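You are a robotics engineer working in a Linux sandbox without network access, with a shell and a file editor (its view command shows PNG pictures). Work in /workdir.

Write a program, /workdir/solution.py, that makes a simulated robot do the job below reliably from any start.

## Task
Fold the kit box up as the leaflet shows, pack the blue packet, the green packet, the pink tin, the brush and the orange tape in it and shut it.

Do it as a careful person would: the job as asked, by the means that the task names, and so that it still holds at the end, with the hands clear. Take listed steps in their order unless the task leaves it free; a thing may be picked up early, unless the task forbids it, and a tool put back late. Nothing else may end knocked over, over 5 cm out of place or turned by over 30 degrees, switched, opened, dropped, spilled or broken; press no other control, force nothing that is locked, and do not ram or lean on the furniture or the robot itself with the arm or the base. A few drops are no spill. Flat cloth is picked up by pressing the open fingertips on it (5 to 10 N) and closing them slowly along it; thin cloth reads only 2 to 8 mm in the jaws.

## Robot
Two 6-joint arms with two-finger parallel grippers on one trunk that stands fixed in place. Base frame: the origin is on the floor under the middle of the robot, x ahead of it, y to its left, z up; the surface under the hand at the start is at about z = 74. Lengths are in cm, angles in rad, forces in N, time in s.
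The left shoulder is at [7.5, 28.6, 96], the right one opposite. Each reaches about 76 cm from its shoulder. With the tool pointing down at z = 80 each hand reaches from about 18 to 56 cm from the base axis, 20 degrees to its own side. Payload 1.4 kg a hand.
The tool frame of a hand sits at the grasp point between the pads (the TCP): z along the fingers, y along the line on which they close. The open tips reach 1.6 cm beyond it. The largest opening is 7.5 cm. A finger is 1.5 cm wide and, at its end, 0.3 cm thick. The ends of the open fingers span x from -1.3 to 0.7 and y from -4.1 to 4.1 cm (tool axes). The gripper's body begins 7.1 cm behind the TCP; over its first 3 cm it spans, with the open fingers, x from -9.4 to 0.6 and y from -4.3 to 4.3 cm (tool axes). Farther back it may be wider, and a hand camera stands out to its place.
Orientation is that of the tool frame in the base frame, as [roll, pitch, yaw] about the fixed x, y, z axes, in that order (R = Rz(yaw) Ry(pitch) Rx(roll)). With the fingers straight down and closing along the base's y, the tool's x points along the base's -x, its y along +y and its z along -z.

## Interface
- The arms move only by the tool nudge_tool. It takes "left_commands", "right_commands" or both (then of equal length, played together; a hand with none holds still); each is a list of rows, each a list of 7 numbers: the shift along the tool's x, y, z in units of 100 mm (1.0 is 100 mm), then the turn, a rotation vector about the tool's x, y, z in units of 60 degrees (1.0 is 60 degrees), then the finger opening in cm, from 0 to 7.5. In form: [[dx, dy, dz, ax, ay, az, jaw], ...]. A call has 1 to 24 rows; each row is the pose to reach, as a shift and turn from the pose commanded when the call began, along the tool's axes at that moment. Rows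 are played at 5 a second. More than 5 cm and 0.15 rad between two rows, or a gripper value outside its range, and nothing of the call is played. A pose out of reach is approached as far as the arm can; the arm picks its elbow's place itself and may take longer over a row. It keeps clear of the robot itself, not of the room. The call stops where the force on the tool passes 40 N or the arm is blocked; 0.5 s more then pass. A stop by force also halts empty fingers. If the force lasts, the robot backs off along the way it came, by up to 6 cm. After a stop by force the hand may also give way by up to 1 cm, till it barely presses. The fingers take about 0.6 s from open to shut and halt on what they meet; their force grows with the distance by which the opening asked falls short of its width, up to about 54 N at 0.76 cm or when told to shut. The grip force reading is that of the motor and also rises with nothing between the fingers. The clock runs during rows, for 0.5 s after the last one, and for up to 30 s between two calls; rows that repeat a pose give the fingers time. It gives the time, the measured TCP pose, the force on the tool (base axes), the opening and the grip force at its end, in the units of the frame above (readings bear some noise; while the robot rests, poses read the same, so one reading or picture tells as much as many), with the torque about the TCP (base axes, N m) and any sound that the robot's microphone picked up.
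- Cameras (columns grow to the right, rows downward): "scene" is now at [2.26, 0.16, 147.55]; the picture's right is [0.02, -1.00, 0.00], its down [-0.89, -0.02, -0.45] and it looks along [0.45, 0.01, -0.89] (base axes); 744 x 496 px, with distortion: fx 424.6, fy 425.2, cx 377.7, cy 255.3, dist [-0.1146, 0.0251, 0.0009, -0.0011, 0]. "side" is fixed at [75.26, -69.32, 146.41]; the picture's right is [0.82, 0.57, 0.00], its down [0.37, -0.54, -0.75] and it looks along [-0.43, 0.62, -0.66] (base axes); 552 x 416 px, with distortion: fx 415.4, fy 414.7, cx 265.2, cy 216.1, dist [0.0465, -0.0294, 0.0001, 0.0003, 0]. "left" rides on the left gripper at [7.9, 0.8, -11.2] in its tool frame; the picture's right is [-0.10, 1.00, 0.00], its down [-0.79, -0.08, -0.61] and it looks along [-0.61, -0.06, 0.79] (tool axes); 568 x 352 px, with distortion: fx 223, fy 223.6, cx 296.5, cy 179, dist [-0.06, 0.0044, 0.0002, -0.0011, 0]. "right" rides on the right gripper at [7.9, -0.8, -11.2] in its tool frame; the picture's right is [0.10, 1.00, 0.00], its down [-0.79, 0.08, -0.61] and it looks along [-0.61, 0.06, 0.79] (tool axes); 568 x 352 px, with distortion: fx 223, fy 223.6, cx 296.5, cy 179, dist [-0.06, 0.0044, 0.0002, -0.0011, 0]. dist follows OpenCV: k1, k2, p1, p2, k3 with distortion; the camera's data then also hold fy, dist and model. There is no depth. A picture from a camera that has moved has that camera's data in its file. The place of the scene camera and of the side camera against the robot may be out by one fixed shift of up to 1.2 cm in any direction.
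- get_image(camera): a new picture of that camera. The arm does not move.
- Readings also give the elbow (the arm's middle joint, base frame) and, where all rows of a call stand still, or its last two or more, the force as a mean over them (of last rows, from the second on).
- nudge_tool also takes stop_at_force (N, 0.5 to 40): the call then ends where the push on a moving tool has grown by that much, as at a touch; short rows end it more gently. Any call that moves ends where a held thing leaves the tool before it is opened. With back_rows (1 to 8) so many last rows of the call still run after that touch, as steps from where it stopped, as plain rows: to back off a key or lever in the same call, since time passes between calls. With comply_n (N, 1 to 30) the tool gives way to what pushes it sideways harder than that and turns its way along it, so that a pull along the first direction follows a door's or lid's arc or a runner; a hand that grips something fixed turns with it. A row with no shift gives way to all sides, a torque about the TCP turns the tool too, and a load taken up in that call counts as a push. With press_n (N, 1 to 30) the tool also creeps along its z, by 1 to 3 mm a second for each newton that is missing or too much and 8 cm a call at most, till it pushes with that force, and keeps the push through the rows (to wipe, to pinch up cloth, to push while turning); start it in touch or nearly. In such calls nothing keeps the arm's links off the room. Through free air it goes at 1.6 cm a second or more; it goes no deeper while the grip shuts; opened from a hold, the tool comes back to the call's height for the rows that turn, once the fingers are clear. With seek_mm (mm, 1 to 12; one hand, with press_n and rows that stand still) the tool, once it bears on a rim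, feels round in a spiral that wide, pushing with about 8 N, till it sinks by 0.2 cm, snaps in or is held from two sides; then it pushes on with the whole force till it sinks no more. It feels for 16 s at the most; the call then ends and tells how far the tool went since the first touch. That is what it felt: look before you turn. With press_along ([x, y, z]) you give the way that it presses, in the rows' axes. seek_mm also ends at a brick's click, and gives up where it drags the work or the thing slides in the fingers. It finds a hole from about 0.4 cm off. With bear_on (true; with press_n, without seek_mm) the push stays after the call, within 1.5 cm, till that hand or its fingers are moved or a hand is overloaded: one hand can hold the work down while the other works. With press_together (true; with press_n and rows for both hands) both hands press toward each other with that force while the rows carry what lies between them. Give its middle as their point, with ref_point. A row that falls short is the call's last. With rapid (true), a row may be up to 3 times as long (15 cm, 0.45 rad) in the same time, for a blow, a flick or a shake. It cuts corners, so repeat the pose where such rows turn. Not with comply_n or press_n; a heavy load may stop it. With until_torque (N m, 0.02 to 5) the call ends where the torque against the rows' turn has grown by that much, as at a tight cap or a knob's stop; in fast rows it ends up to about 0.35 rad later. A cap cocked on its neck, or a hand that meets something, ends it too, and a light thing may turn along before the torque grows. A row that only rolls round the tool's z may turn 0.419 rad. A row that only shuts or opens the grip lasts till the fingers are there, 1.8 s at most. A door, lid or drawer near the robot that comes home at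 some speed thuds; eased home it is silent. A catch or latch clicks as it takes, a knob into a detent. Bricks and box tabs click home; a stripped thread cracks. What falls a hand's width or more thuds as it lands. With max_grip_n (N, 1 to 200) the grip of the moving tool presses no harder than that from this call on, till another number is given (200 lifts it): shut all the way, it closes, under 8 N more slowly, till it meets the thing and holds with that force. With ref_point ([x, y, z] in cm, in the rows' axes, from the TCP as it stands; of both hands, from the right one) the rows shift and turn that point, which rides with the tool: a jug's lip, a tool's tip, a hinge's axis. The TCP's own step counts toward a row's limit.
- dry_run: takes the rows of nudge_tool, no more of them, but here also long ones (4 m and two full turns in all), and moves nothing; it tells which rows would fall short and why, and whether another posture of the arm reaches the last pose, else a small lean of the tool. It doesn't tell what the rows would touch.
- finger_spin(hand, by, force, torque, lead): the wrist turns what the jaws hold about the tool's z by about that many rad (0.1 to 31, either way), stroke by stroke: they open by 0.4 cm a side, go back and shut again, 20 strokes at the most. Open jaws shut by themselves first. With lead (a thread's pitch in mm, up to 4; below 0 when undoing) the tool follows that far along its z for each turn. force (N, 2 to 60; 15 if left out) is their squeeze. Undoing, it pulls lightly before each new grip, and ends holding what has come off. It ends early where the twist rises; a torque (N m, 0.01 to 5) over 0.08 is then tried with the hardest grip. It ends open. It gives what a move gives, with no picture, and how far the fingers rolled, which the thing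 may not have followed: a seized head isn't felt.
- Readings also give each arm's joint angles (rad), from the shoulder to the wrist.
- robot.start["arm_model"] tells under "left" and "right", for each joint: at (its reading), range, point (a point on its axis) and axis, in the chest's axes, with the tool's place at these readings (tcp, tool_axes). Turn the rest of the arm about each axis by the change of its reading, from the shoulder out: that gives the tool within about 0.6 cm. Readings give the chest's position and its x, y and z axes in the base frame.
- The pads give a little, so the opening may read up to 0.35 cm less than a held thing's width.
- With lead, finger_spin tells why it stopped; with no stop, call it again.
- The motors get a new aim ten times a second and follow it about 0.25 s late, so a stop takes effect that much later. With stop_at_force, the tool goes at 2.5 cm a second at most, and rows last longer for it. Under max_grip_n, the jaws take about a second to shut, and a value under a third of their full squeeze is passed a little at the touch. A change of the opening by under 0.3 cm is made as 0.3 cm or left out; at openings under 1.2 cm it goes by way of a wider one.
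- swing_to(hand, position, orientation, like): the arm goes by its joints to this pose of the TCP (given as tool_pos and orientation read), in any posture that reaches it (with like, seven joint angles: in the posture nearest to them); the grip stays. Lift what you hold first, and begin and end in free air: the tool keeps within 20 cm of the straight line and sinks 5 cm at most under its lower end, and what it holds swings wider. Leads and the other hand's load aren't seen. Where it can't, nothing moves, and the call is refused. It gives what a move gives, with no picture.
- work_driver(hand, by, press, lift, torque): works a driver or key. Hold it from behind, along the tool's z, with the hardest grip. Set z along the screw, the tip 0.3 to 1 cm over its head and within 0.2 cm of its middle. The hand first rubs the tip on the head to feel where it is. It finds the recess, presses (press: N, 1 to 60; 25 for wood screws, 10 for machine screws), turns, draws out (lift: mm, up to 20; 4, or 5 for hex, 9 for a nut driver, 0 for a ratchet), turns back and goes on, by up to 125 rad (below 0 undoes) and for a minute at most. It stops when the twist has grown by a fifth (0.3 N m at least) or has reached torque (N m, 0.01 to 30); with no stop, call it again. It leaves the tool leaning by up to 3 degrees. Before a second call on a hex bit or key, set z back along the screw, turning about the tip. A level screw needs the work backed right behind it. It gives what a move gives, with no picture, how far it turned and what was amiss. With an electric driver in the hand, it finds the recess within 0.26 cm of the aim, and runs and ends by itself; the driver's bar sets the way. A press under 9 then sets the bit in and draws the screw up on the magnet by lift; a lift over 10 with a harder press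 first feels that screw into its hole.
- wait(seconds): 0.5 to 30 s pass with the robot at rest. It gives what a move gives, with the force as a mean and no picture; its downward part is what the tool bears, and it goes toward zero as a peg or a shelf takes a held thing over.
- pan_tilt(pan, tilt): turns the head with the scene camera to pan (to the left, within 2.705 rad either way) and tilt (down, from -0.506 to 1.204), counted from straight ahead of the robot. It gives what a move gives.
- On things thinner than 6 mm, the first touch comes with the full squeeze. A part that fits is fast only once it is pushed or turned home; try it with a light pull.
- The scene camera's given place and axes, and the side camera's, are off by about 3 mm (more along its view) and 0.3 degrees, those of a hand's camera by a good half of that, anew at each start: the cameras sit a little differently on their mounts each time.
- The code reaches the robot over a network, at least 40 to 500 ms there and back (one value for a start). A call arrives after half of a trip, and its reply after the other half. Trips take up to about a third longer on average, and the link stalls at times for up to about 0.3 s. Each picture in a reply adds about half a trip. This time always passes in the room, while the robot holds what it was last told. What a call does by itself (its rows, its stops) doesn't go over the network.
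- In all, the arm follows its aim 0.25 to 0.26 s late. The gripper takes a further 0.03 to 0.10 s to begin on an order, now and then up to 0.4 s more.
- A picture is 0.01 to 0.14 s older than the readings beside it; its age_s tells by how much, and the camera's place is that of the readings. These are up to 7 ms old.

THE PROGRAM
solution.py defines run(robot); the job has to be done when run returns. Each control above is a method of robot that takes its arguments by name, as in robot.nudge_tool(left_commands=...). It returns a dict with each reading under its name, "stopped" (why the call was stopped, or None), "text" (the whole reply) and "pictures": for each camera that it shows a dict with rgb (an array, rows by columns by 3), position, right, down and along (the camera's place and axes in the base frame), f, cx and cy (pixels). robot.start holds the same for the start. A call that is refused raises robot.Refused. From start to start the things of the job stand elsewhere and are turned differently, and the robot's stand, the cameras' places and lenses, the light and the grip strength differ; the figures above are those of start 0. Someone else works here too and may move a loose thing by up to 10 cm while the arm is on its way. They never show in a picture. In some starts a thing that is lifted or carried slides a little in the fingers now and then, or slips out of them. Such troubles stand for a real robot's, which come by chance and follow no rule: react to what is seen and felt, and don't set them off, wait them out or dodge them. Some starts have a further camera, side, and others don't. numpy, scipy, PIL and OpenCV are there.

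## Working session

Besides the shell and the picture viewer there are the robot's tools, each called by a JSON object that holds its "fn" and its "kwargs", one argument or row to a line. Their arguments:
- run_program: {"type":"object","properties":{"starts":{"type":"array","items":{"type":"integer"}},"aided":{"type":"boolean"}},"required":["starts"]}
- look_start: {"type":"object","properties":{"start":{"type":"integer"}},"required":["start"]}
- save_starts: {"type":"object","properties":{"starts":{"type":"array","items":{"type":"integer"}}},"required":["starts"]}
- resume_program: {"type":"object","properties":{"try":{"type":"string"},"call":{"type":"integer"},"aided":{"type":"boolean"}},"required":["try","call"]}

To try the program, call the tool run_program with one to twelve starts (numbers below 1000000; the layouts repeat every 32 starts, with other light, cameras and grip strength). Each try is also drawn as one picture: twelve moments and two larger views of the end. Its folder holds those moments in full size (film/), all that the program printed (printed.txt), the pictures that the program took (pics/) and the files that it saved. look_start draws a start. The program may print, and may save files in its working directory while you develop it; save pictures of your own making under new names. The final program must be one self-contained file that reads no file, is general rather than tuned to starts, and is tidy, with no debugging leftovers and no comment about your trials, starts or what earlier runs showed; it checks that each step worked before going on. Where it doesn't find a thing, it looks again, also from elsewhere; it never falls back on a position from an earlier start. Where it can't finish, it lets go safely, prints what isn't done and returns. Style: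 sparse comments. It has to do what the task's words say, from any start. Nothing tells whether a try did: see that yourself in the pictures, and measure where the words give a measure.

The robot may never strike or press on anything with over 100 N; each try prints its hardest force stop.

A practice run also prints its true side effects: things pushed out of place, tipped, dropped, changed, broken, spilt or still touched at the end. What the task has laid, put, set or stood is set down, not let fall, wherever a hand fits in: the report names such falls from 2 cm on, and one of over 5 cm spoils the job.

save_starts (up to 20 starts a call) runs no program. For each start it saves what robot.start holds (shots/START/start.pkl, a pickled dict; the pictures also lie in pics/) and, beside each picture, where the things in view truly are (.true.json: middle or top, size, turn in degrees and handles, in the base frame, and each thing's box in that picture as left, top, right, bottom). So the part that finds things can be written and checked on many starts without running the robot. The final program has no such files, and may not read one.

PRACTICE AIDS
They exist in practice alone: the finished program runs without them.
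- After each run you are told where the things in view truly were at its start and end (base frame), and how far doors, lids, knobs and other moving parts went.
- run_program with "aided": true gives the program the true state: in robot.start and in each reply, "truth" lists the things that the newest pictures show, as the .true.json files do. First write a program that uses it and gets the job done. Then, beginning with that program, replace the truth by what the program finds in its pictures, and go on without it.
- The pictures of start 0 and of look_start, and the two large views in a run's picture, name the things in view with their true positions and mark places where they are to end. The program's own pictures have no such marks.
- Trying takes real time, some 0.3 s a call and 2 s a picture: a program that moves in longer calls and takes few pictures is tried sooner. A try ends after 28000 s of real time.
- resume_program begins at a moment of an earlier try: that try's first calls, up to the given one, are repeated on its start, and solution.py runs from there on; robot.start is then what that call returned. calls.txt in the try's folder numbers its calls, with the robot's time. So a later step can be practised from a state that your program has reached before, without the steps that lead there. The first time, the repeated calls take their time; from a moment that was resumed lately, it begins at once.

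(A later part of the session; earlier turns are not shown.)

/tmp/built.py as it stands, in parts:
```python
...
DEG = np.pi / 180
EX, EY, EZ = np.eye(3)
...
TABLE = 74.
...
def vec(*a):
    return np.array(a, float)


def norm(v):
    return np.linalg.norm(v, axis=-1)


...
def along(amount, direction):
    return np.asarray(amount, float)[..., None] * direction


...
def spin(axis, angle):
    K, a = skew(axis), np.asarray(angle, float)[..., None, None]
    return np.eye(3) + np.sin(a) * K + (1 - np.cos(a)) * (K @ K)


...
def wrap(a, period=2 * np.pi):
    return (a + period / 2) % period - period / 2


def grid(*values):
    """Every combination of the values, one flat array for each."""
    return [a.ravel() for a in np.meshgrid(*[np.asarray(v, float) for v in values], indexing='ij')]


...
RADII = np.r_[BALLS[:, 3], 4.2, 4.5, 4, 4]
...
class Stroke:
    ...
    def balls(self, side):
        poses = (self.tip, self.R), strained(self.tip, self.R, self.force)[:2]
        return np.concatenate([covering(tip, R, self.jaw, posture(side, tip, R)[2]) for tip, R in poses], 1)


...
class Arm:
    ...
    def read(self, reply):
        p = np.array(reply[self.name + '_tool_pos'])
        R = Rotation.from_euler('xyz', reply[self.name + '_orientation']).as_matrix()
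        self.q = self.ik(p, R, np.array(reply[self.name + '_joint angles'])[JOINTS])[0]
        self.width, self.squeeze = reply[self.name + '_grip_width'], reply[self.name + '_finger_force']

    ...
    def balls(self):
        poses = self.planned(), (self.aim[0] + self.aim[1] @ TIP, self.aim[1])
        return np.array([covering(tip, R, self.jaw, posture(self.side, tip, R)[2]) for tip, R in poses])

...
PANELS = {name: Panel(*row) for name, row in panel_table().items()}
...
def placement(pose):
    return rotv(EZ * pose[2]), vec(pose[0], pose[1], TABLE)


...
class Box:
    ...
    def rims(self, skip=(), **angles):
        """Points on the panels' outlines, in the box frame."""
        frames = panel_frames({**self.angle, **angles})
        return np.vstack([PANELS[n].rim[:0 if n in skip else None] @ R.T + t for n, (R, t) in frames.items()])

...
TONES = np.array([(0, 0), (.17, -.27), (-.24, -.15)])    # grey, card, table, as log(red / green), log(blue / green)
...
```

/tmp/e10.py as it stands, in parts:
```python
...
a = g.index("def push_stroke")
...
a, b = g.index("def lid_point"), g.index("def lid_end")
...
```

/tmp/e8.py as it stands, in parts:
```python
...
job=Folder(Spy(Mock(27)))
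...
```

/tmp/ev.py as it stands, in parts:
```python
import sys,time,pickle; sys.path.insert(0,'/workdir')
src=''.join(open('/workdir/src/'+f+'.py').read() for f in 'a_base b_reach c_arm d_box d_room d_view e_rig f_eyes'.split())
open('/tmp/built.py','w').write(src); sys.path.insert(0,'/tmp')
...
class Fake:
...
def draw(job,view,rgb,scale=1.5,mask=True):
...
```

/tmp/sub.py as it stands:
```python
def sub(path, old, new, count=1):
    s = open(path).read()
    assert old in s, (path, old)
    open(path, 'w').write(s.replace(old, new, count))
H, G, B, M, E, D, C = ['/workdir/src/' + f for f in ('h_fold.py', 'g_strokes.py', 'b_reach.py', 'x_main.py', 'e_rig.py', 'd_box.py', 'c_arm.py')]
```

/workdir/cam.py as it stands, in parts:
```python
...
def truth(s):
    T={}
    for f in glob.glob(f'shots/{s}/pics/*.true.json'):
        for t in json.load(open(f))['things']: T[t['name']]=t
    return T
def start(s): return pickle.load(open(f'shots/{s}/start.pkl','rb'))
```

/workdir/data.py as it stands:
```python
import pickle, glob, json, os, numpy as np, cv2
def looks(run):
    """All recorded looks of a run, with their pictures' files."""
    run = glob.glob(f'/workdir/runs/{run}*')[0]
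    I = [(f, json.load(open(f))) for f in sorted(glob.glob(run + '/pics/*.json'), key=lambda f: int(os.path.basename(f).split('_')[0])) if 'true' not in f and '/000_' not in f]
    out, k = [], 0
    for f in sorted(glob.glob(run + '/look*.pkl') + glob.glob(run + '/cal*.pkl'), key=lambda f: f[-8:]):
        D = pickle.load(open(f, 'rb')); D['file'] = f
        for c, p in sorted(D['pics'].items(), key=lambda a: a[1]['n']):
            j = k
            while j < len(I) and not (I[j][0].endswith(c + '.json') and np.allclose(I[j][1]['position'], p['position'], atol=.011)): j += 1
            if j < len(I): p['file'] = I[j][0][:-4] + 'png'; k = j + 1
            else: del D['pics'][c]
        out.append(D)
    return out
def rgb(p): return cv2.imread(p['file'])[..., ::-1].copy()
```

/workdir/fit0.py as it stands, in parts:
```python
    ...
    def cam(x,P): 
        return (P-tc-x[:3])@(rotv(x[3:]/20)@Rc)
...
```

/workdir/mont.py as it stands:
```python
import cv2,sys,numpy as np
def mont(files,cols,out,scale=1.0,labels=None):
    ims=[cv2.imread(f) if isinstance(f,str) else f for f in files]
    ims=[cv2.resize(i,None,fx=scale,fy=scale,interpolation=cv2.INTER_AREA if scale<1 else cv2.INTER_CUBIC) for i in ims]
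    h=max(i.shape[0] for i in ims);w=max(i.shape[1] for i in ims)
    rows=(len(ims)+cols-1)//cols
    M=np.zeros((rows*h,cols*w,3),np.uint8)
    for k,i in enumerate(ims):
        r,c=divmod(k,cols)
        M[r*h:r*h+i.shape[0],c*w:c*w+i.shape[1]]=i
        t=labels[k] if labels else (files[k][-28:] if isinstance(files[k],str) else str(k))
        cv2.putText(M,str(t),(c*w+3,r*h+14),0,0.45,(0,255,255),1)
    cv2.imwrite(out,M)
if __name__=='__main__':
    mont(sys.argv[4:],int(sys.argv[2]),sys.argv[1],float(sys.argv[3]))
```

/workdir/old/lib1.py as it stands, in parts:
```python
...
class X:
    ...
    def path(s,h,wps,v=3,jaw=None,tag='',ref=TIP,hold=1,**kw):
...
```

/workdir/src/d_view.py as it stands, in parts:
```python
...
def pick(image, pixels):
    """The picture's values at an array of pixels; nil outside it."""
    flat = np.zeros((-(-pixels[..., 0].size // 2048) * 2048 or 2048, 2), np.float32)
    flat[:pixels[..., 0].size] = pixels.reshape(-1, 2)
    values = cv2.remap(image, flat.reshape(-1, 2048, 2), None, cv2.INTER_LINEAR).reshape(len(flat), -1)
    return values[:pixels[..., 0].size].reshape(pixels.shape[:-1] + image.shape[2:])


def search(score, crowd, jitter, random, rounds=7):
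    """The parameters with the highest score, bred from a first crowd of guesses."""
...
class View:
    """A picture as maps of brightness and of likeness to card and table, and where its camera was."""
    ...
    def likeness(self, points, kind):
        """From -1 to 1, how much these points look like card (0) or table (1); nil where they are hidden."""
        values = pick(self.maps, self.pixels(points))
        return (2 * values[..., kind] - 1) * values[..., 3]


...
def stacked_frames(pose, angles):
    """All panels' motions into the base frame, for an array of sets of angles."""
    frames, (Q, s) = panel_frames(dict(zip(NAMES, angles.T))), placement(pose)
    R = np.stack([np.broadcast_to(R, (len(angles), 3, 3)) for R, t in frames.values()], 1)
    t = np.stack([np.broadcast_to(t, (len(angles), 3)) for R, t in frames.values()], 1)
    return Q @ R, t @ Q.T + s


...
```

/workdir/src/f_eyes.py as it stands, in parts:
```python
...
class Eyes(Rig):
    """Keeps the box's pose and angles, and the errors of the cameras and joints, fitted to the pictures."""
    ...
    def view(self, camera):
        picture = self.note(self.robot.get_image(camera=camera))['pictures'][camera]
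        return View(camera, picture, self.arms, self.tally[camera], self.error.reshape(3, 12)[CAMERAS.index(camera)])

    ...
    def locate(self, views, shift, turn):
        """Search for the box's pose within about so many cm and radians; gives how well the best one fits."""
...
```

```bash
cd /workdir; cat > src/d_room.py <<'E'

# ---------------------------------------------------------------- the table and what is on it

# length, width, height, tone
ITEMS = {'blue packet': (8., 4.5, 1.8, (-.21, .45)), 'green packet': (6.5, 4., 1.8, (-.23, -.95)), 'pink tin': (4.6, 4.6, 1.7, (.6, .3)),
         'brush': (8., 3., 1.9, (.12, -.2)), 'orange tape': (5., 5., 1.8, (.7, -.8))}
CELL = .25
CHART = np.stack(np.meshgrid(np.arange(10, 112, CELL), np.arange(-76, 76, CELL), 0., indexing='ij'), -1)[:, :, 0]
SHEET, SLOPE = (42.5, 28.), 75 * DEG                     # the leaflet on its stand


def disc(radius):
    return cv2.getStructuringElement(cv2.MORPH_ELLIPSE, (2 * int(radius / CELL) + 1,) * 2)


def opened(mask, radius):
    return cv2.morphologyEx(mask.astype(np.uint8), cv2.MORPH_OPEN, disc(radius))


def on_sheet(across, up):
    return along(across, EY) + along(up, vec(np.cos(SLOPE), 0, np.sin(SLOPE)))


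def placed(points, poses):
    return points @ np.swapaxes(spin(EZ, poses[..., 2]), -1, -2) + (poses * vec(1, 1, 0) + TABLE * EZ)[..., None, :]


class Room:
    """The table's edges, the leaflet's pose and those of the items, as last seen."""

    def __init__(self):
        self.near, self.far, self.right, self.left = -99., 199., -199., 199.
        self.leaflet, self.items, self.bare = None, {}, np.zeros(CHART.shape[:2], np.uint8)

    def survey(self, view, random):
        self.bare |= opened(view.likeness(CHART + TABLE * EZ, 1) > .3, 1.)
        count, labels, stats = cv2.connectedComponentsWithStats(self.bare)[:3]
        top = CHART[(stats[:, 4] > 1500)[labels] & (labels > 0)]
        if len(top) < 8000:
            return False
        (self.near, self.right, _), (self.far, self.left, _) = np.percentile(top, (.05, 99.95), axis=0)

        w, (across, up) = SHEET[0] / 2, grid(np.linspace(-1, 1, 15), (.4, 1.2, 3, 7, 12, 18))
        edge, rise = grid((-1, 1), (1, 3, 5, 7, 10, 13))
        paper = np.vstack([on_sheet(across * (w - .5), up), on_sheet(edge * (w - 1.3), rise)])
        around = np.vstack([on_sheet(across * w, 0) - along(up / 4 + .3, EX), on_sheet(edge * (w + .7), rise)])

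        def score(poses):
            seen = view.likeness(placed(paper, poses), 1)
            return view.likeness(placed(around, poses), 1).clip(-.3).sum(1) - np.minimum(seen, 3 * seen).clip(-1).sum(1)

        crowd = random.uniform((self.near + 20, self.right + w, -.4), (self.far, self.left - w, .4), (1500, 3))
        pose, best = search(score, crowd, vec(1.5, 2, .06), random, 9)
        self.best = best
        if best > 110:
            self.leaflet = pose
        return self.leaflet is not None

    def spot(self, view, box):
        """The poses of the items that a view shows in full."""
        level = TABLE + .9
        pixels = view.pixels(CHART + level * EZ)
        tone, light = pick(view.tone, pixels), pick(view.maps, pixels)[..., 2]
        free = (pick((~view.robot).astype(np.float32), pixels) > .9).astype(np.uint8)
        R, t = stacked_frames(box.pose, np.array([list(box.angle.values())]))
        shapes = [panel.corners @ R.T + t for panel, R, t in zip(PANELS.values(), R[0], t[0])]
        for corners in shapes + [placed(on_sheet(*grid(vec(-.5, .5) * SHEET[0], (0, SHEET[1]))), self.leaflet)]:
            shadow = view.C + along((view.C[2] - level) / np.maximum(view.C[2] - corners[:, 2], 1), corners - view.C)
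            hull = cv2.convexHull(np.round((shadow - CHART[0, 0])[:, 1::-1] / CELL).astype(np.int32))
            cv2.polylines(cv2.fillConvexPoly(free, hull, 0), [hull], True, 0, 3)
        x, y = CHART[..., 0], CHART[..., 1]
        free = (free > 0) & (x > self.near - .5) & (x < self.far) & (y > self.right) & (y < self.left)
        thing = opened(free & (norm(tone - TONES[2]) > .2), .6) > 0
        kind = norm(tone[..., None, :] - np.vstack([[item[3] for item in ITEMS.values()], TONES[2]])).argmin(-1)
        cores = {name: opened(thing & (kind == i), .3) for i, name in enumerate(ITEMS)}
        cores['brush'] &= light < np.median(light[free & ~thing]) - .3
        found = {}
        for name in sorted(ITEMS, key=lambda name: name == 'brush'):
            length, width, height = ITEMS[name][:3]
            count, labels = cv2.connectedComponents(cv2.dilate(cores[name], disc(1.6)))
            sizes = np.bincount(labels[cores[name] > 0], minlength=count)
            for label in [k for k in np.argsort(-sizes)[:4] if sizes[k] * CELL ** 2 > .2 * length * width]:
                blob = thing & (labels == label)
                points = CHART[blob][:, :2]
                middle = points.mean(0)
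                smear = (middle - view.C[:2]) * height / (view.C[2] - level)
                sides, axes = np.linalg.eigh(12 * np.cov(points.T) - np.outer(smear, smear))
                misfit = np.sqrt(sides.clip(0)) / (.87 if length == width else 1) - (width, length)
                if abs(misfit).max() < 1.3:
                    found[name] = vec(*middle, np.arctan2(*axes[::-1, 1]))
                    thing &= ~blob
                    break
        return found

    def gap(self, balls):
        """The gap between covered arms and the leaflet or the wall beside the table."""
        gaps = self.left + 1 - balls[..., 1]
        if self.leaflet is not None:
            R, t = placement(self.leaflet)
            x, y, z = np.moveaxis((balls - t) @ R, -1, 0)
            beyond = np.stack([z * np.cos(SLOPE) - x * np.sin(SLOPE), abs(y) - SHEET[0] / 2, z - SHEET[1]], -1)
            gaps = np.minimum(gaps, norm(beyond.clip(0)) + np.minimum(beyond.max(-1), 0))
        return (gaps - RADII).min(-1) - .5

    def loose(self, skip=None):
        """Points on the items' tops."""
        tops = [placed(np.c_[np.array(grid(*[np.linspace(-.45, .45, 4) * side for side in ITEMS[name][:2]])).T, [1.8] * 16], pose)
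                for name, pose in self.items.items() if name != skip]
        return np.vstack(tops + [np.zeros((0, 3))])

    def fit(self, rims, pose):
        """How much room the box has to spare at a pose, on the table and among the things."""
        R, t = placement(self.leaflet)
        x, y = ((rims - t) @ R).T[:2]
        low, loose = rims[rims[:, 2] < TABLE + 2.5][::2, :2], self.loose()[:, :2]
        return min(np.maximum(-x, abs(y) - SHEET[0] / 2).min() - 1.5, self.left - rims[:, 1].max() - 1, rims[:, 1].min() - self.right - 1,
                   rims[:, 0].mean() - self.near - 4, pose[0] - self.near - 5, norm(low[:, None] - loose).min(initial=9) - 1)
E
sed -i 's/d_box d_room d_view/d_box d_view d_room/' /tmp/ev.py
cat > /tmp/t4.py <<'E'
exec(open('/tmp/ev.py').read())
ims=[];lb=[]
for s in range(32):
    st=cam.start(s); T=cam.truth(s); job=Eyes(Fake(st)); t=time.time()
    v=View('scene',st['pictures']['scene'],job.arms,job.tally['scene'],job.error[:12]); best=None
    for yaw in (0,np.pi):
        job.box=Box(vec(43,0,yaw)); sc=job.locate([v],9,.35)
        if best is None or sc>best[0]: other=best; best=sc,job.box.pose
        else: other=sc,
    job.box.pose=best[1]; b=T['kit box']; e=job.box.pose-vec(*b['centre'][:2],b['yaw']*DEG); e[2]=wrap(e[2])/DEG
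    ok=job.room.survey(v,job.random); r=job.room; F=r.spot(v,job.box) if ok else {}
    out=[]
    for n in ITEMS:
        if n in F and n in T:
            d=F[n][:2]-T[n]['centre'][:2]-e[:2]; a=wrap(F[n][2]/DEG-T[n]['yaw'],180)*(ITEMS[n][0]!=ITEMS[n][1]); out.append('%.1f/%d'%(norm(d),a))
        else:
            out.append('?' if n not in T else 'hid' if pick(v.robot.astype(np.float32),v.pixels(vec(*T[n]['centre'])+np.c_[np.array(grid((-2,2),(-2,2))).T,[0]*4])).max()>0 else 'MISS')
    print(s,'%d/%d'%(best[0],other[0]),e.round(1),vec(r.near,r.far,r.right,r.left).round(0),'%d'%r.best,(r.leaflet/vec(1,1,DEG)).round(0) if ok else None,*out,'%.1fs'%(time.time()-t))
    if str(s) in sys.argv[1:]:
        im=draw(job,v,st['pictures']['scene']['rgb'],1)
        if ok: cv2.polylines(im,[v.pixels(placed(on_sheet(vec(-1,1,1,-1)*SHEET[0]/2,vec(0,0,1,1)*SHEET[1]),r.leaflet)).astype(np.int32)],True,(0,0,255))
        for n,p in F.items(): cv2.polylines(im,[v.pixels(placed(np.c_[vec(-1,1,1,-1)*ITEMS[n][0]/2,vec(-1,-1,1,1)*ITEMS[n][1]/2,[1.8]*4],p)).astype(np.int32)],True,(0,255,255))
        ims.append(im);lb.append(s)
if ims: mont(ims,2,'/workdir/v/a.png',1,lb)
E
python3 /tmp/t4.py 0 9 30 31
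```

```text
0 291/213 [-0.1  0.6 -0.1] [ 19.  89. -60.  54.] 143 [ 89. -34.  -1.] 0.4/-2 0.5/1 hid 0.9/-8 MISS 0.4s
1 339/233 [ 1.  -0.4 -0.3] [ 25.  96. -61.  54.] 192 [66.  4. -0.] 0.4/2 1.8/-32 hid 0.5/0 MISS 0.3s
2 291/196 [ 1.  -0.7 -0.2] [ 30. 100. -58.  59.] 159 [100. -38.  -0.] 0.6/-3 0.4/3 0.8/0 70.4/-13 MISS 0.3s
3 269/181 [ 0.3 -0.8  0.2] [ 29. 100. -47.  68.] 169 [73.  4. -2.] 0.5/0 0.3/-2 0.7/0 1.1/9 MISS 0.3s
4 344/245 [ 1.1 -0.2 -0.2] [ 35. 105. -56.  59.] 198 [80.  1. -7.] 0.4/3 0.3/-3 0.7/0 0.3/-1 MISS 0.3s
5 329/226 [-0.6 -0.8 -0.2] [ 28.  98. -46.  68.] 167 [73. 18.  4.] hid 0.2/0 hid 0.5/1 MISS 0.3s
6 263/188 [ 0.6  0.5 -0.3] [ 30. 100. -61.  56.] 134 [100. -21.  -1.] hid 0.8/7 hid hid MISS 0.3s
7 331/237 [-0.4 -0.7 -0.1] [ 34. 103. -57.  59.] 190 [75. -1. -9.] 0.1/-1 MISS MISS 0.2/1 MISS 0.3s
8 375/251 [-0.4  0.5  0.5] [ 24.  93. -56.  60.] 191 [66. -3.  4.] 0.2/2 0.2/4 0.6/0 0.5/0 MISS 0.3s
9 310/223 [ 0.1 -0.3 -0.1] [ 24.  94. -52.  65.] 165 [65.  6.  8.] 0.4/0 MISS 0.7/0 0.3/0 MISS 0.3s
10 261/198 [1.1 0.5 0.2] [ 20.  73. -50.  60.] 62 None hid MISS hid hid MISS 0.2s
11 363/254 [-0.  -0.1  0.2] [ 29. 100. -52.  65.] 199 [71.  8.  7.] 0.7/3 MISS 1.1/0 0.2/0 MISS 0.3s
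12 368/255 [ 0.4  1.  -0.1] [ 24.  95. -56.  61.] 199 [66. 11. 11.] 0.6/4 0.4/3 0.8/0 MISS MISS 0.3s
13 298/208 [-0.1  0.4 -0.3] [ 24.  94. -51.  56.] 157 [ 94. -29.  -0.] MISS 0.1/1 0.5/0 46.1/14 MISS 0.3s
14 227/179 [ 1.4 -0.1 -0.4] [ 35. 106. -57.  60.] 167 [106. -35.   1.] MISS MISS MISS 73.2/59 MISS 0.3s
15 242/182 [ 0.2  0.9 -0.7] [ 24.  81. -45.  71.] 112 [71. 13. -3.] hid 0.4/0 hid 0.9/7 MISS 0.3s
16 307/201 [ 0.2  0.1 -0.3] [ 34. 104. -56.  60.] 198 [74.  7.  9.] hid hid hid 0.2/0 MISS 0.3s
17 313/204 [-0.2 -0.2  0.1] [ 19.  89. -52.  65.] 157 [89. 43. -0.] 0.4/0 1.1/32 hid MISS MISS 0.3s
18 336/235 [-0.3  0.3  0.2] [ 19.  89. -51.  66.] 164 [65.  5. -3.] 0.5/0 0.4/2 hid 0.2/0 MISS 0.3s
19 227/121 [ 0.3  0.7 -0.1] [ 24.  76. -51.  64.] 83 None hid hid hid MISS MISS 0.2s
20 320/221 [-0.3 -0.1 -0.7] [ 34. 104. -56.  60.] 181 [78. -2. 13.] hid hid hid 0.2/0 MISS 0.3s
21 365/164 [-0.3 -0.8 -0.1] [ 20.  88. -37.  76.] 183 [ 88. -10.   1.] 0.4/0 MISS 0.4/0 MISS MISS 0.3s
22 373/256 [-0.7 -0.4 -0.4] [ 24.  93. -66.  49.] 184 [93. 27. -0.] 0.3/0 0.2/-4 0.6/0 0.4/0 MISS 0.3s
23 264/169 [ 0.8  0.1 -0.1] [ 25.  95. -56.  60.] 96 None hid MISS hid hid MISS 0.2s
24 263/201 [ 0.2  0.3 -0.3] [ 19.  90. -60.  56.] 185 [90. 30. -1.] 0.5/-6 hid 0.7/0 0.1/0 MISS 0.3s
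25 267/198 [ 0.3 -0.3 -0.4] [ 34. 104. -56.  59.] 168 [104. -34.  -0.] 0.1/0 MISS 0.6/0 0.9/-9 MISS 0.3s
26 297/202 [ 0.7 -0.5  0.3] [ 30.  99. -66.  49.] 101 None hid MISS hid hid hid 0.2s
27 337/247 [ 0.2 -0.8 -0.4] [ 29. 100. -58.  59.] 197 [66. -5.  0.] 0.8/1 MISS 1.2/0 0.2/0 MISS 0.3s
28 336/244 [0.9 0.4 0.3] [ 25.  96. -56.  61.] 196 [67. 12. -0.] 0.9/20 MISS 0.9/0 0.3/0 MISS 0.3s
29 353/250 [0.4 0.6 0.3] [ 34. 104. -61.  56.] 200 [75. -4. 12.] 0.4/-1 MISS 0.8/0 0.4/0 MISS 0.3s
30 354/249 [ 0.7 -0.6 -0.3] [ 30. 100. -47.  69.] 198 [71. 17. -6.] 0.6/0 0.5/-3 0.9/0 0.4/-1 MISS 0.3s
31 249/155 [ 1.2  0.9 -0.3] [ 30. 100. -46.  70.] 114 [75. 16.  7.] hid hid 0.9/0 MISS MISS 0.3s
```

```bash
cd /workdir; cat > /tmp/t5.py <<'E'
exec(open('/tmp/ev.py').read())
rows=[];Tn={n:[] for n in ITEMS}
for s in (4,7,8,9,11,12,27,28,29,30,22):
    st=cam.start(s); T=cam.truth(s); job=Eyes(Fake(st))
    v=View('scene',st['pictures']['scene'],job.arms,job.tally['scene'],job.error[:12]); col=[]
    for n in ITEMS:
        p=v.pixels(vec(*T[n]['centre'])).astype(int); sl=np.s_[max(p[1]-30,0):max(p[1]-30,0)+60,max(p[0]-30,0):max(p[0]-30,0)+60]
        im=np.zeros((60,120,3),np.uint8); c=st['pictures']['scene']['rgb'][sl][...,::-1]; im[:c.shape[0],:c.shape[1]]=c
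        t=v.tone[sl]; kind=norm(t[...,None,:]-np.vstack([[i[3] for i in ITEMS.values()],TONES[2]])).argmin(-1)
        pal=np.array([(255,0,0),(0,255,0),(255,0,255),(80,80,80),(0,140,255),(255,255,255)],np.uint8); k=pal[kind]; k[norm(t-TONES[2])<.2]=(200,220,200)
        im[:c.shape[0],60:60+c.shape[1]]=k; col.append(im)
        far=norm(t-TONES[2]); Tn[n].append(t[far>np.percentile(far,96)].mean(0))
    rows.append(np.hstack(col))
for n in Tn: print(n,np.array(Tn[n]).T)
cv2.imwrite('v/a.png',cv2.resize(np.vstack(rows),None,fx=2.4,fy=2.4,interpolation=cv2.INTER_NEAREST))
E
python3 /tmp/t5.py
```

```text
blue packet [[-0.23 -0.26 -0.37 -0.29 -0.31 -0.36 -0.25 -0.32 -0.33 -0.3  -0.46]
 [-0.95  0.43  0.55  0.46  0.47  0.52  0.43  0.44  0.5   0.43  0.49]]
green packet [[-0.26 -0.27 -0.28 -0.24 -0.13 -0.29 -0.3   0.19 -0.29 -0.24 -0.26]
 [-1.04 -1.11 -1.18 -1.02 -0.9  -1.45 -1.2  -0.36 -1.26 -0.91 -1.14]]
pink tin [[ 0.55  0.3   0.6   0.57  0.6   0.63  0.61  0.32  0.6   0.55  0.31]
 [ 0.28 -0.16  0.32  0.29  0.3   0.3   0.31 -0.16  0.29  0.23 -0.22]]
brush [[ 0.21  0.15  0.24  0.19  0.21  0.25  0.24  0.19  0.21  0.19  0.33]
 [-0.3  -0.22 -0.38 -0.3  -0.32 -0.38 -0.34 -0.29 -0.32 -0.3  -0.47]]
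orange tape [[ 0.53  0.5   0.59  0.56  0.57  0.6   0.58  0.56  0.59  0.59  0.59]
 [-0.7  -0.67 -0.89 -0.79 -0.83 -0.91 -0.83 -0.75 -0.83 -0.83 -0.84]]
```

View /workdir/v/a.png

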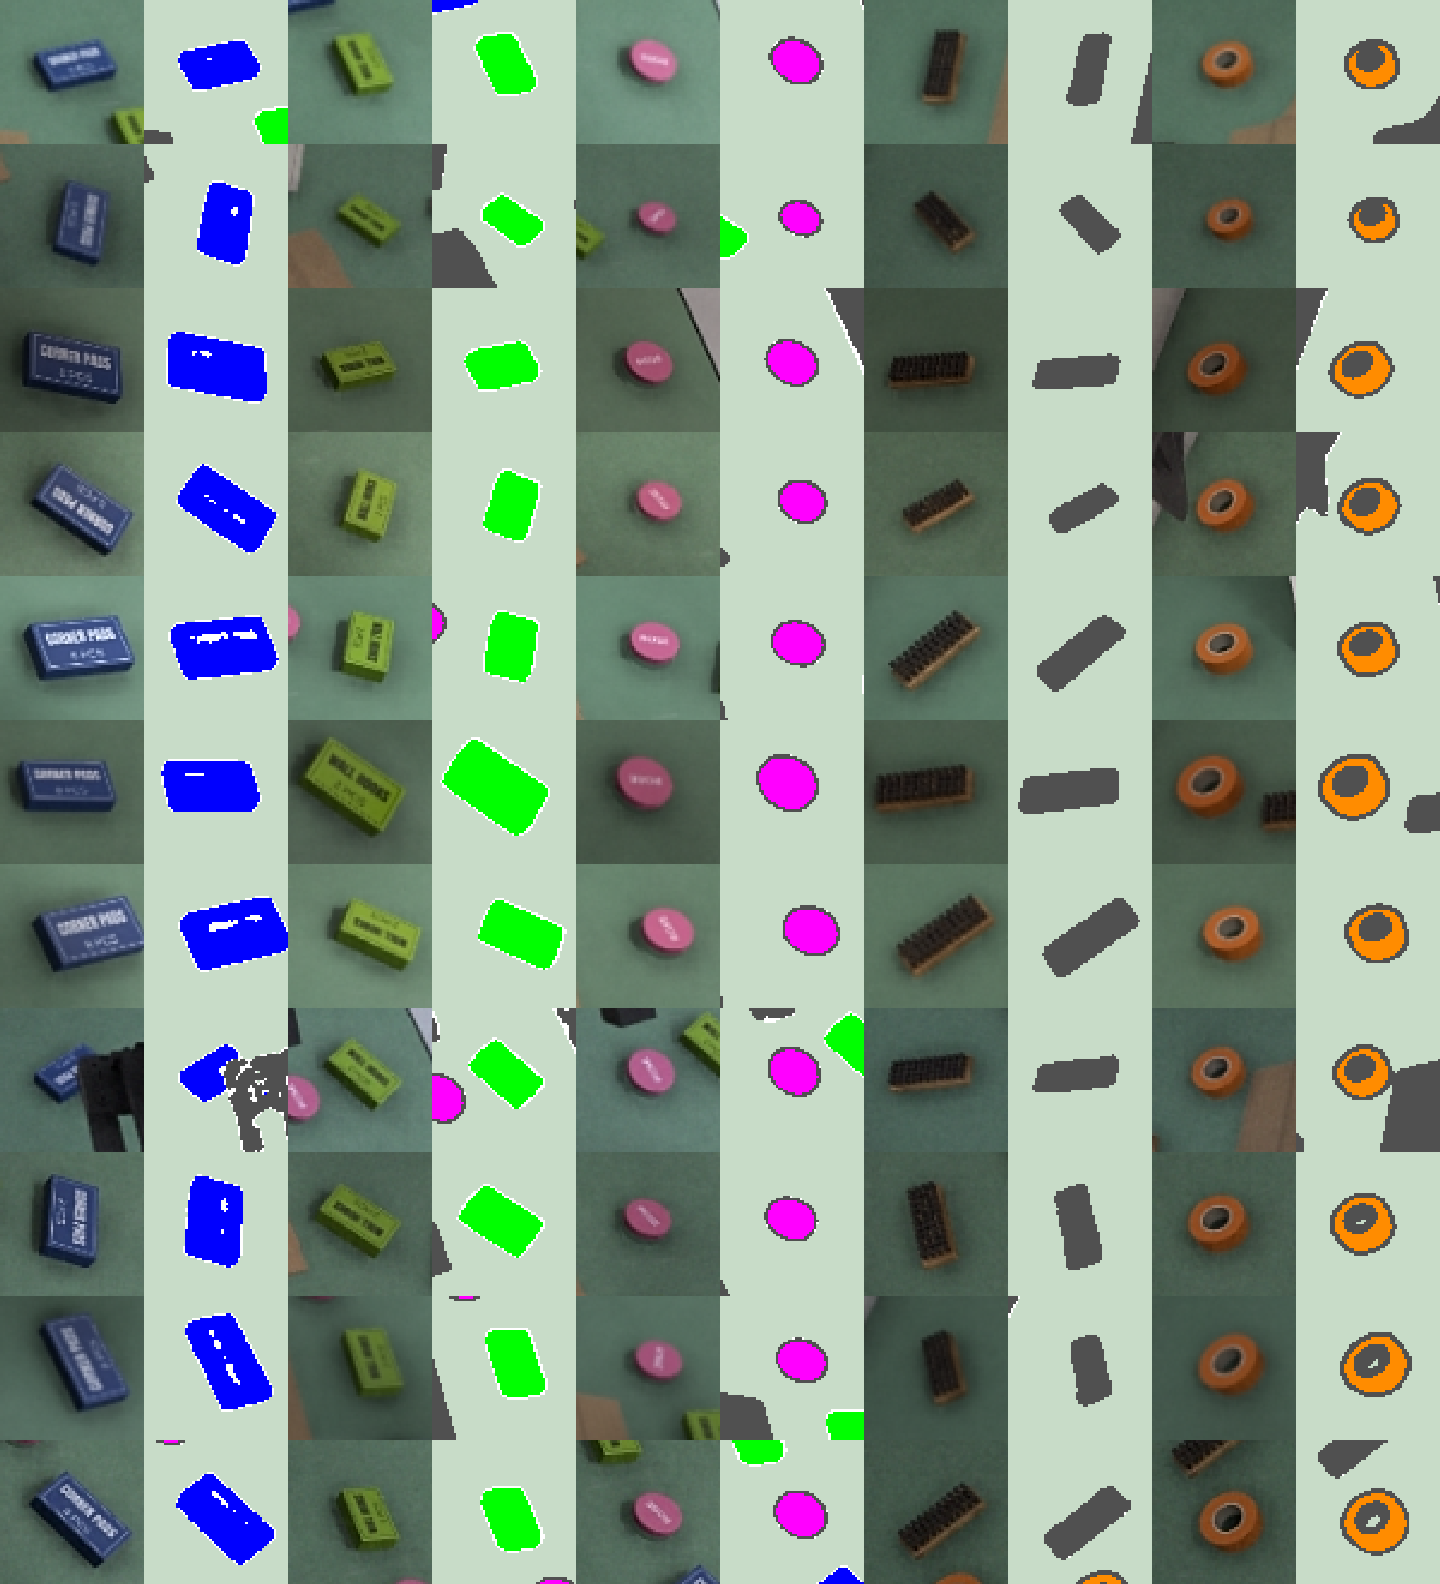

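```bash
cd /workdir; python3 - <<'E'
import sys; sys.path.append('/tmp')
from sub import *
R='src/d_room.py'
sub(R,"""# length, width, height, tone
ITEMS = {'blue packet': (8., 4.5, 1.8, (-.21, .45)), 'green packet': (6.5, 4., 1.8, (-.23, -.95)), 'pink tin': (4.6, 4.6, 1.7, (.6, .3)),
         'brush': (8., 3., 1.9, (.12, -.2)), 'orange tape': (5., 5., 1.8, (.7, -.8))}""","""# length, width, height of the coloured part, tone
ITEMS = {'blue packet': (8., 4.5, 1.8, (-.3, .45)), 'green packet': (6.5, 4., 1.8, (-.26, -1.)), 'pink tin': (4.6, 4.6, .5, (.6, .3)),
         'brush': (8., 3., 1.8, (.12, -.2)), 'orange tape': (5., 5., 1.8, (.58, -.8))}""")
sub(R,"""        thing = opened(free & (norm(tone - TONES[2]) > .2), .6) > 0
""","""        contrast = norm(tone - TONES[2]) * free
        thing = opened(contrast > .19, .6) > 0
""")
sub(R,"""                blob = thing & (labels == label)
                points = CHART[blob][:, :2]
                middle = points.mean(0)
""","""                blob = thing & (labels == label)
                body = (blob & (contrast > .45 * np.percentile(contrast[blob], 70))).astype(np.uint8)
                points = CHART[cv2.morphologyEx(body, cv2.MORPH_CLOSE, disc(2.)) > 0][:, :2]
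                points = view.C[:2] + (points - view.C[:2]) * (view.C[2] - TABLE - 1.8 + height / 2) / (view.C[2] - level)
                middle = points.mean(0)
""")
sub(R,"""                if abs(misfit).max() < 1.3:""","""                self.misfit[name] = misfit
                if abs(misfit - .2).max() < 1.:""")
sub(R,"        found = {}\n","        found = {}; self.misfit = {}\n")
sub(R,"""grid((-1, 1), (1, 3, 5, 7, 10, 13))""","""grid((-1, 1), np.arange(1, 14))""")
sub(R,"(self.far, self.left - w, .4), (1500, 3))","(self.far - 10, self.left - w, .4), (1500, 3))")
sub(R,"""            return view.likeness(placed(around, poses), 1).clip(-.3).sum(1) - np.minimum(seen, 3 * seen).clip(-1).sum(1)""","""            beside = view.likeness(placed(around, poses), 1)
            return beside.clip(-.3).sum(1) - np.maximum(seen, 3 * seen).sum(1) - 999 * (poses[:, 0] > self.far - 10)""")
sub('/tmp/t4.py',"out.append('%.1f/%d'%(norm(d),a))","out.append('%.1f/%d'%(norm(d),a)); MF[n].append(r.misfit[n])")
sub('/tmp/t4.py',"ims=[];lb=[]","ims=[];lb=[];MF={n:[] for n in ITEMS}")
open('/tmp/t4.py','a').write("for n in MF: print(n,np.mean(MF[n],0),np.std(MF[n],0))\n")
E
python3 /tmp/t4.py 0 10 14 31
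```

```text
0 291/213 [-0.1  0.6 -0.1] [ 19.  89. -60.  54.] 91 None hid MISS hid hid MISS 0.5s
1 339/233 [ 1.  -0.4 -0.3] [ 25.  96. -61.  54.] 209 [66.  4. -0.] 0.4/1 hid hid 0.5/0 MISS 0.4s
2 291/196 [ 1.  -0.7 -0.2] [ 30. 100. -58.  59.] 114 [74.  2. 11.] 0.6/-1 0.4/2 0.2/0 hid MISS 0.3s
3 269/181 [ 0.3 -0.8  0.2] [ 29. 100. -47.  68.] 175 [73.  4. -2.] 0.5/0 0.3/-1 0.2/0 1.1/10 MISS 0.4s
4 344/245 [ 1.1 -0.2 -0.2] [ 35. 105. -56.  59.] 213 [81.  1. -7.] 0.4/2 0.3/-2 0.1/0 0.3/-1 MISS 0.4s
5 329/226 [-0.6 -0.8 -0.2] [ 28.  98. -46.  68.] 173 [73. 18.  4.] hid 0.1/-1 hid 0.5/1 MISS 0.4s
6 263/188 [ 0.6  0.5 -0.3] [ 30. 100. -61.  56.] 84 None hid MISS hid hid MISS 0.3s
7 331/237 [-0.4 -0.7 -0.1] [ 34. 103. -57.  59.] 187 [75. -2. -7.] 0.1/0 0.2/-1 0.3/0 0.2/1 MISS 0.3s
8 375/251 [-0.4  0.5  0.5] [ 24.  93. -56.  60.] 203 [66. -3.  4.] 0.2/1 0.2/4 0.3/0 0.5/0 MISS 0.4s
9 310/223 [ 0.1 -0.3 -0.1] [ 24.  94. -52.  65.] 180 [65.  6.  8.] 0.4/0 0.4/-1 0.2/0 0.3/0 MISS 0.4s
10 261/198 [1.1 0.5 0.2] [ 20.  73. -50.  60.] 66 None hid MISS hid hid MISS 0.3s
11 363/254 [-0.  -0.1  0.2] [ 29. 100. -52.  65.] 215 [72.  8.  7.] 0.7/2 MISS 0.5/0 0.2/0 MISS 0.4s
12 368/255 [ 0.4  1.  -0.1] [ 24.  95. -56.  61.] 217 [66. 11. 11.] 0.6/3 0.4/3 0.2/0 MISS MISS 0.4s
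13 298/208 [-0.1  0.4 -0.3] [ 24.  94. -51.  56.] 136 [70.  8.  1.] MISS 0.1/1 0.0/0 hid MISS 0.4s
14 227/179 [ 1.4 -0.1 -0.4] [ 35. 106. -57.  60.] 100 None MISS MISS MISS hid MISS 0.3s
15 242/182 [ 0.2  0.9 -0.7] [ 24.  81. -45.  71.] 89 None hid MISS hid hid MISS 0.3s
16 307/201 [ 0.2  0.1 -0.3] [ 34. 104. -56.  60.] 213 [74.  7.  9.] hid hid hid 0.1/0 MISS 0.3s
17 313/204 [-0.2 -0.2  0.1] [ 19.  89. -52.  65.] 97 None MISS hid hid MISS MISS 0.3s
18 336/235 [-0.3  0.3  0.2] [ 19.  89. -51.  66.] 173 [66.  5. -2.] 0.4/0 0.4/0 hid 0.2/0 MISS 0.4s
19 227/121 [ 0.3  0.7 -0.1] [ 24.  76. -51.  64.] 106 None hid hid hid MISS MISS 0.3s
20 320/221 [-0.3 -0.1 -0.7] [ 34. 104. -56.  60.] 190 [78. -2. 13.] hid 1.1/1 hid 0.2/0 MISS 0.4s
21 365/164 [-0.3 -0.8 -0.1] [ 20.  88. -37.  76.] 198 [58. 31. 10.] 0.4/0 0.3/0 0.4/0 MISS MISS 0.3s
22 373/256 [-0.7 -0.4 -0.4] [ 24.  93. -66.  49.] 188 [ 67. -18.  -4.] 0.3/1 0.2/-4 0.3/0 0.4/0 MISS 0.3s
23 264/169 [ 0.8  0.1 -0.1] [ 25.  95. -56.  60.] 98 None hid MISS hid hid MISS 0.2s
24 263/201 [ 0.2  0.3 -0.3] [ 19.  90. -60.  56.] 184 [ 60. -16.  -2.] 0.5/-6 0.5/-1 0.5/0 0.1/0 MISS 0.3s
25 267/198 [ 0.3 -0.3 -0.4] [ 34. 104. -56.  59.] 100 None MISS MISS MISS hid MISS 0.3s
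26 297/202 [ 0.7 -0.5  0.3] [ 30.  99. -66.  49.] 104 None hid MISS hid hid hid 0.3s
27 337/247 [ 0.2 -0.8 -0.4] [ 29. 100. -58.  59.] 214 [67. -5.  0.] 0.8/1 MISS 0.6/0 0.2/0 MISS 0.4s
28 336/244 [0.9 0.4 0.3] [ 25.  96. -56.  61.] 208 [67. 12. -0.] 0.8/19 0.7/0 0.5/0 0.3/0 MISS 0.4s
29 353/250 [0.4 0.6 0.3] [ 34. 104. -61.  56.] 214 [75. -4. 12.] 0.4/-1 0.3/0 0.1/0 0.4/0 MISS 0.4s
30 354/249 [ 0.7 -0.6 -0.3] [ 30. 100. -47.  69.] 210 [71. 17. -6.] 0.6/0 0.5/-3 0.2/0 0.4/0 MISS 0.3s
31 249/155 [ 1.2  0.9 -0.3] [ 30. 100. -46.  70.] 123 [75. 16.  8.] hid hid 0.7/0 MISS MISS 0.3s
blue packet [0.6  0.65] [0.29 0.28]
green packet [0.77 0.53] [0.22 0.38]
pink tin [0.28 0.78] [0.07 0.12]
brush [0.24 0.21] [0.29 0.2 ]
orange tape nan nan
numpy/_core/fromnumeric.py:3860: RuntimeWarning: Mean of empty slice.
  return _methods._mean(a, axis=axis, dtype=dtype,
numpy/_core/_methods.py:144: RuntimeWarning: invalid value encountered in scalar divide
  ret = ret.dtype.type(ret / rcount)
numpy/_core/_methods.py:222: RuntimeWarning: Degrees of freedom <= 0 for slice
  ret = _var(a, axis=axis, dtype=dtype, out=out, ddof=ddof,
numpy/_core/_methods.py:180: RuntimeWarning: invalid value encountered in divide
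  arrmean = um.true_divide(arrmean, div, out=arrmean,
numpy/_core/_methods.py:214: RuntimeWarning: invalid value encountered in scalar divide
  ret = ret.dtype.type(ret / rcount)
```

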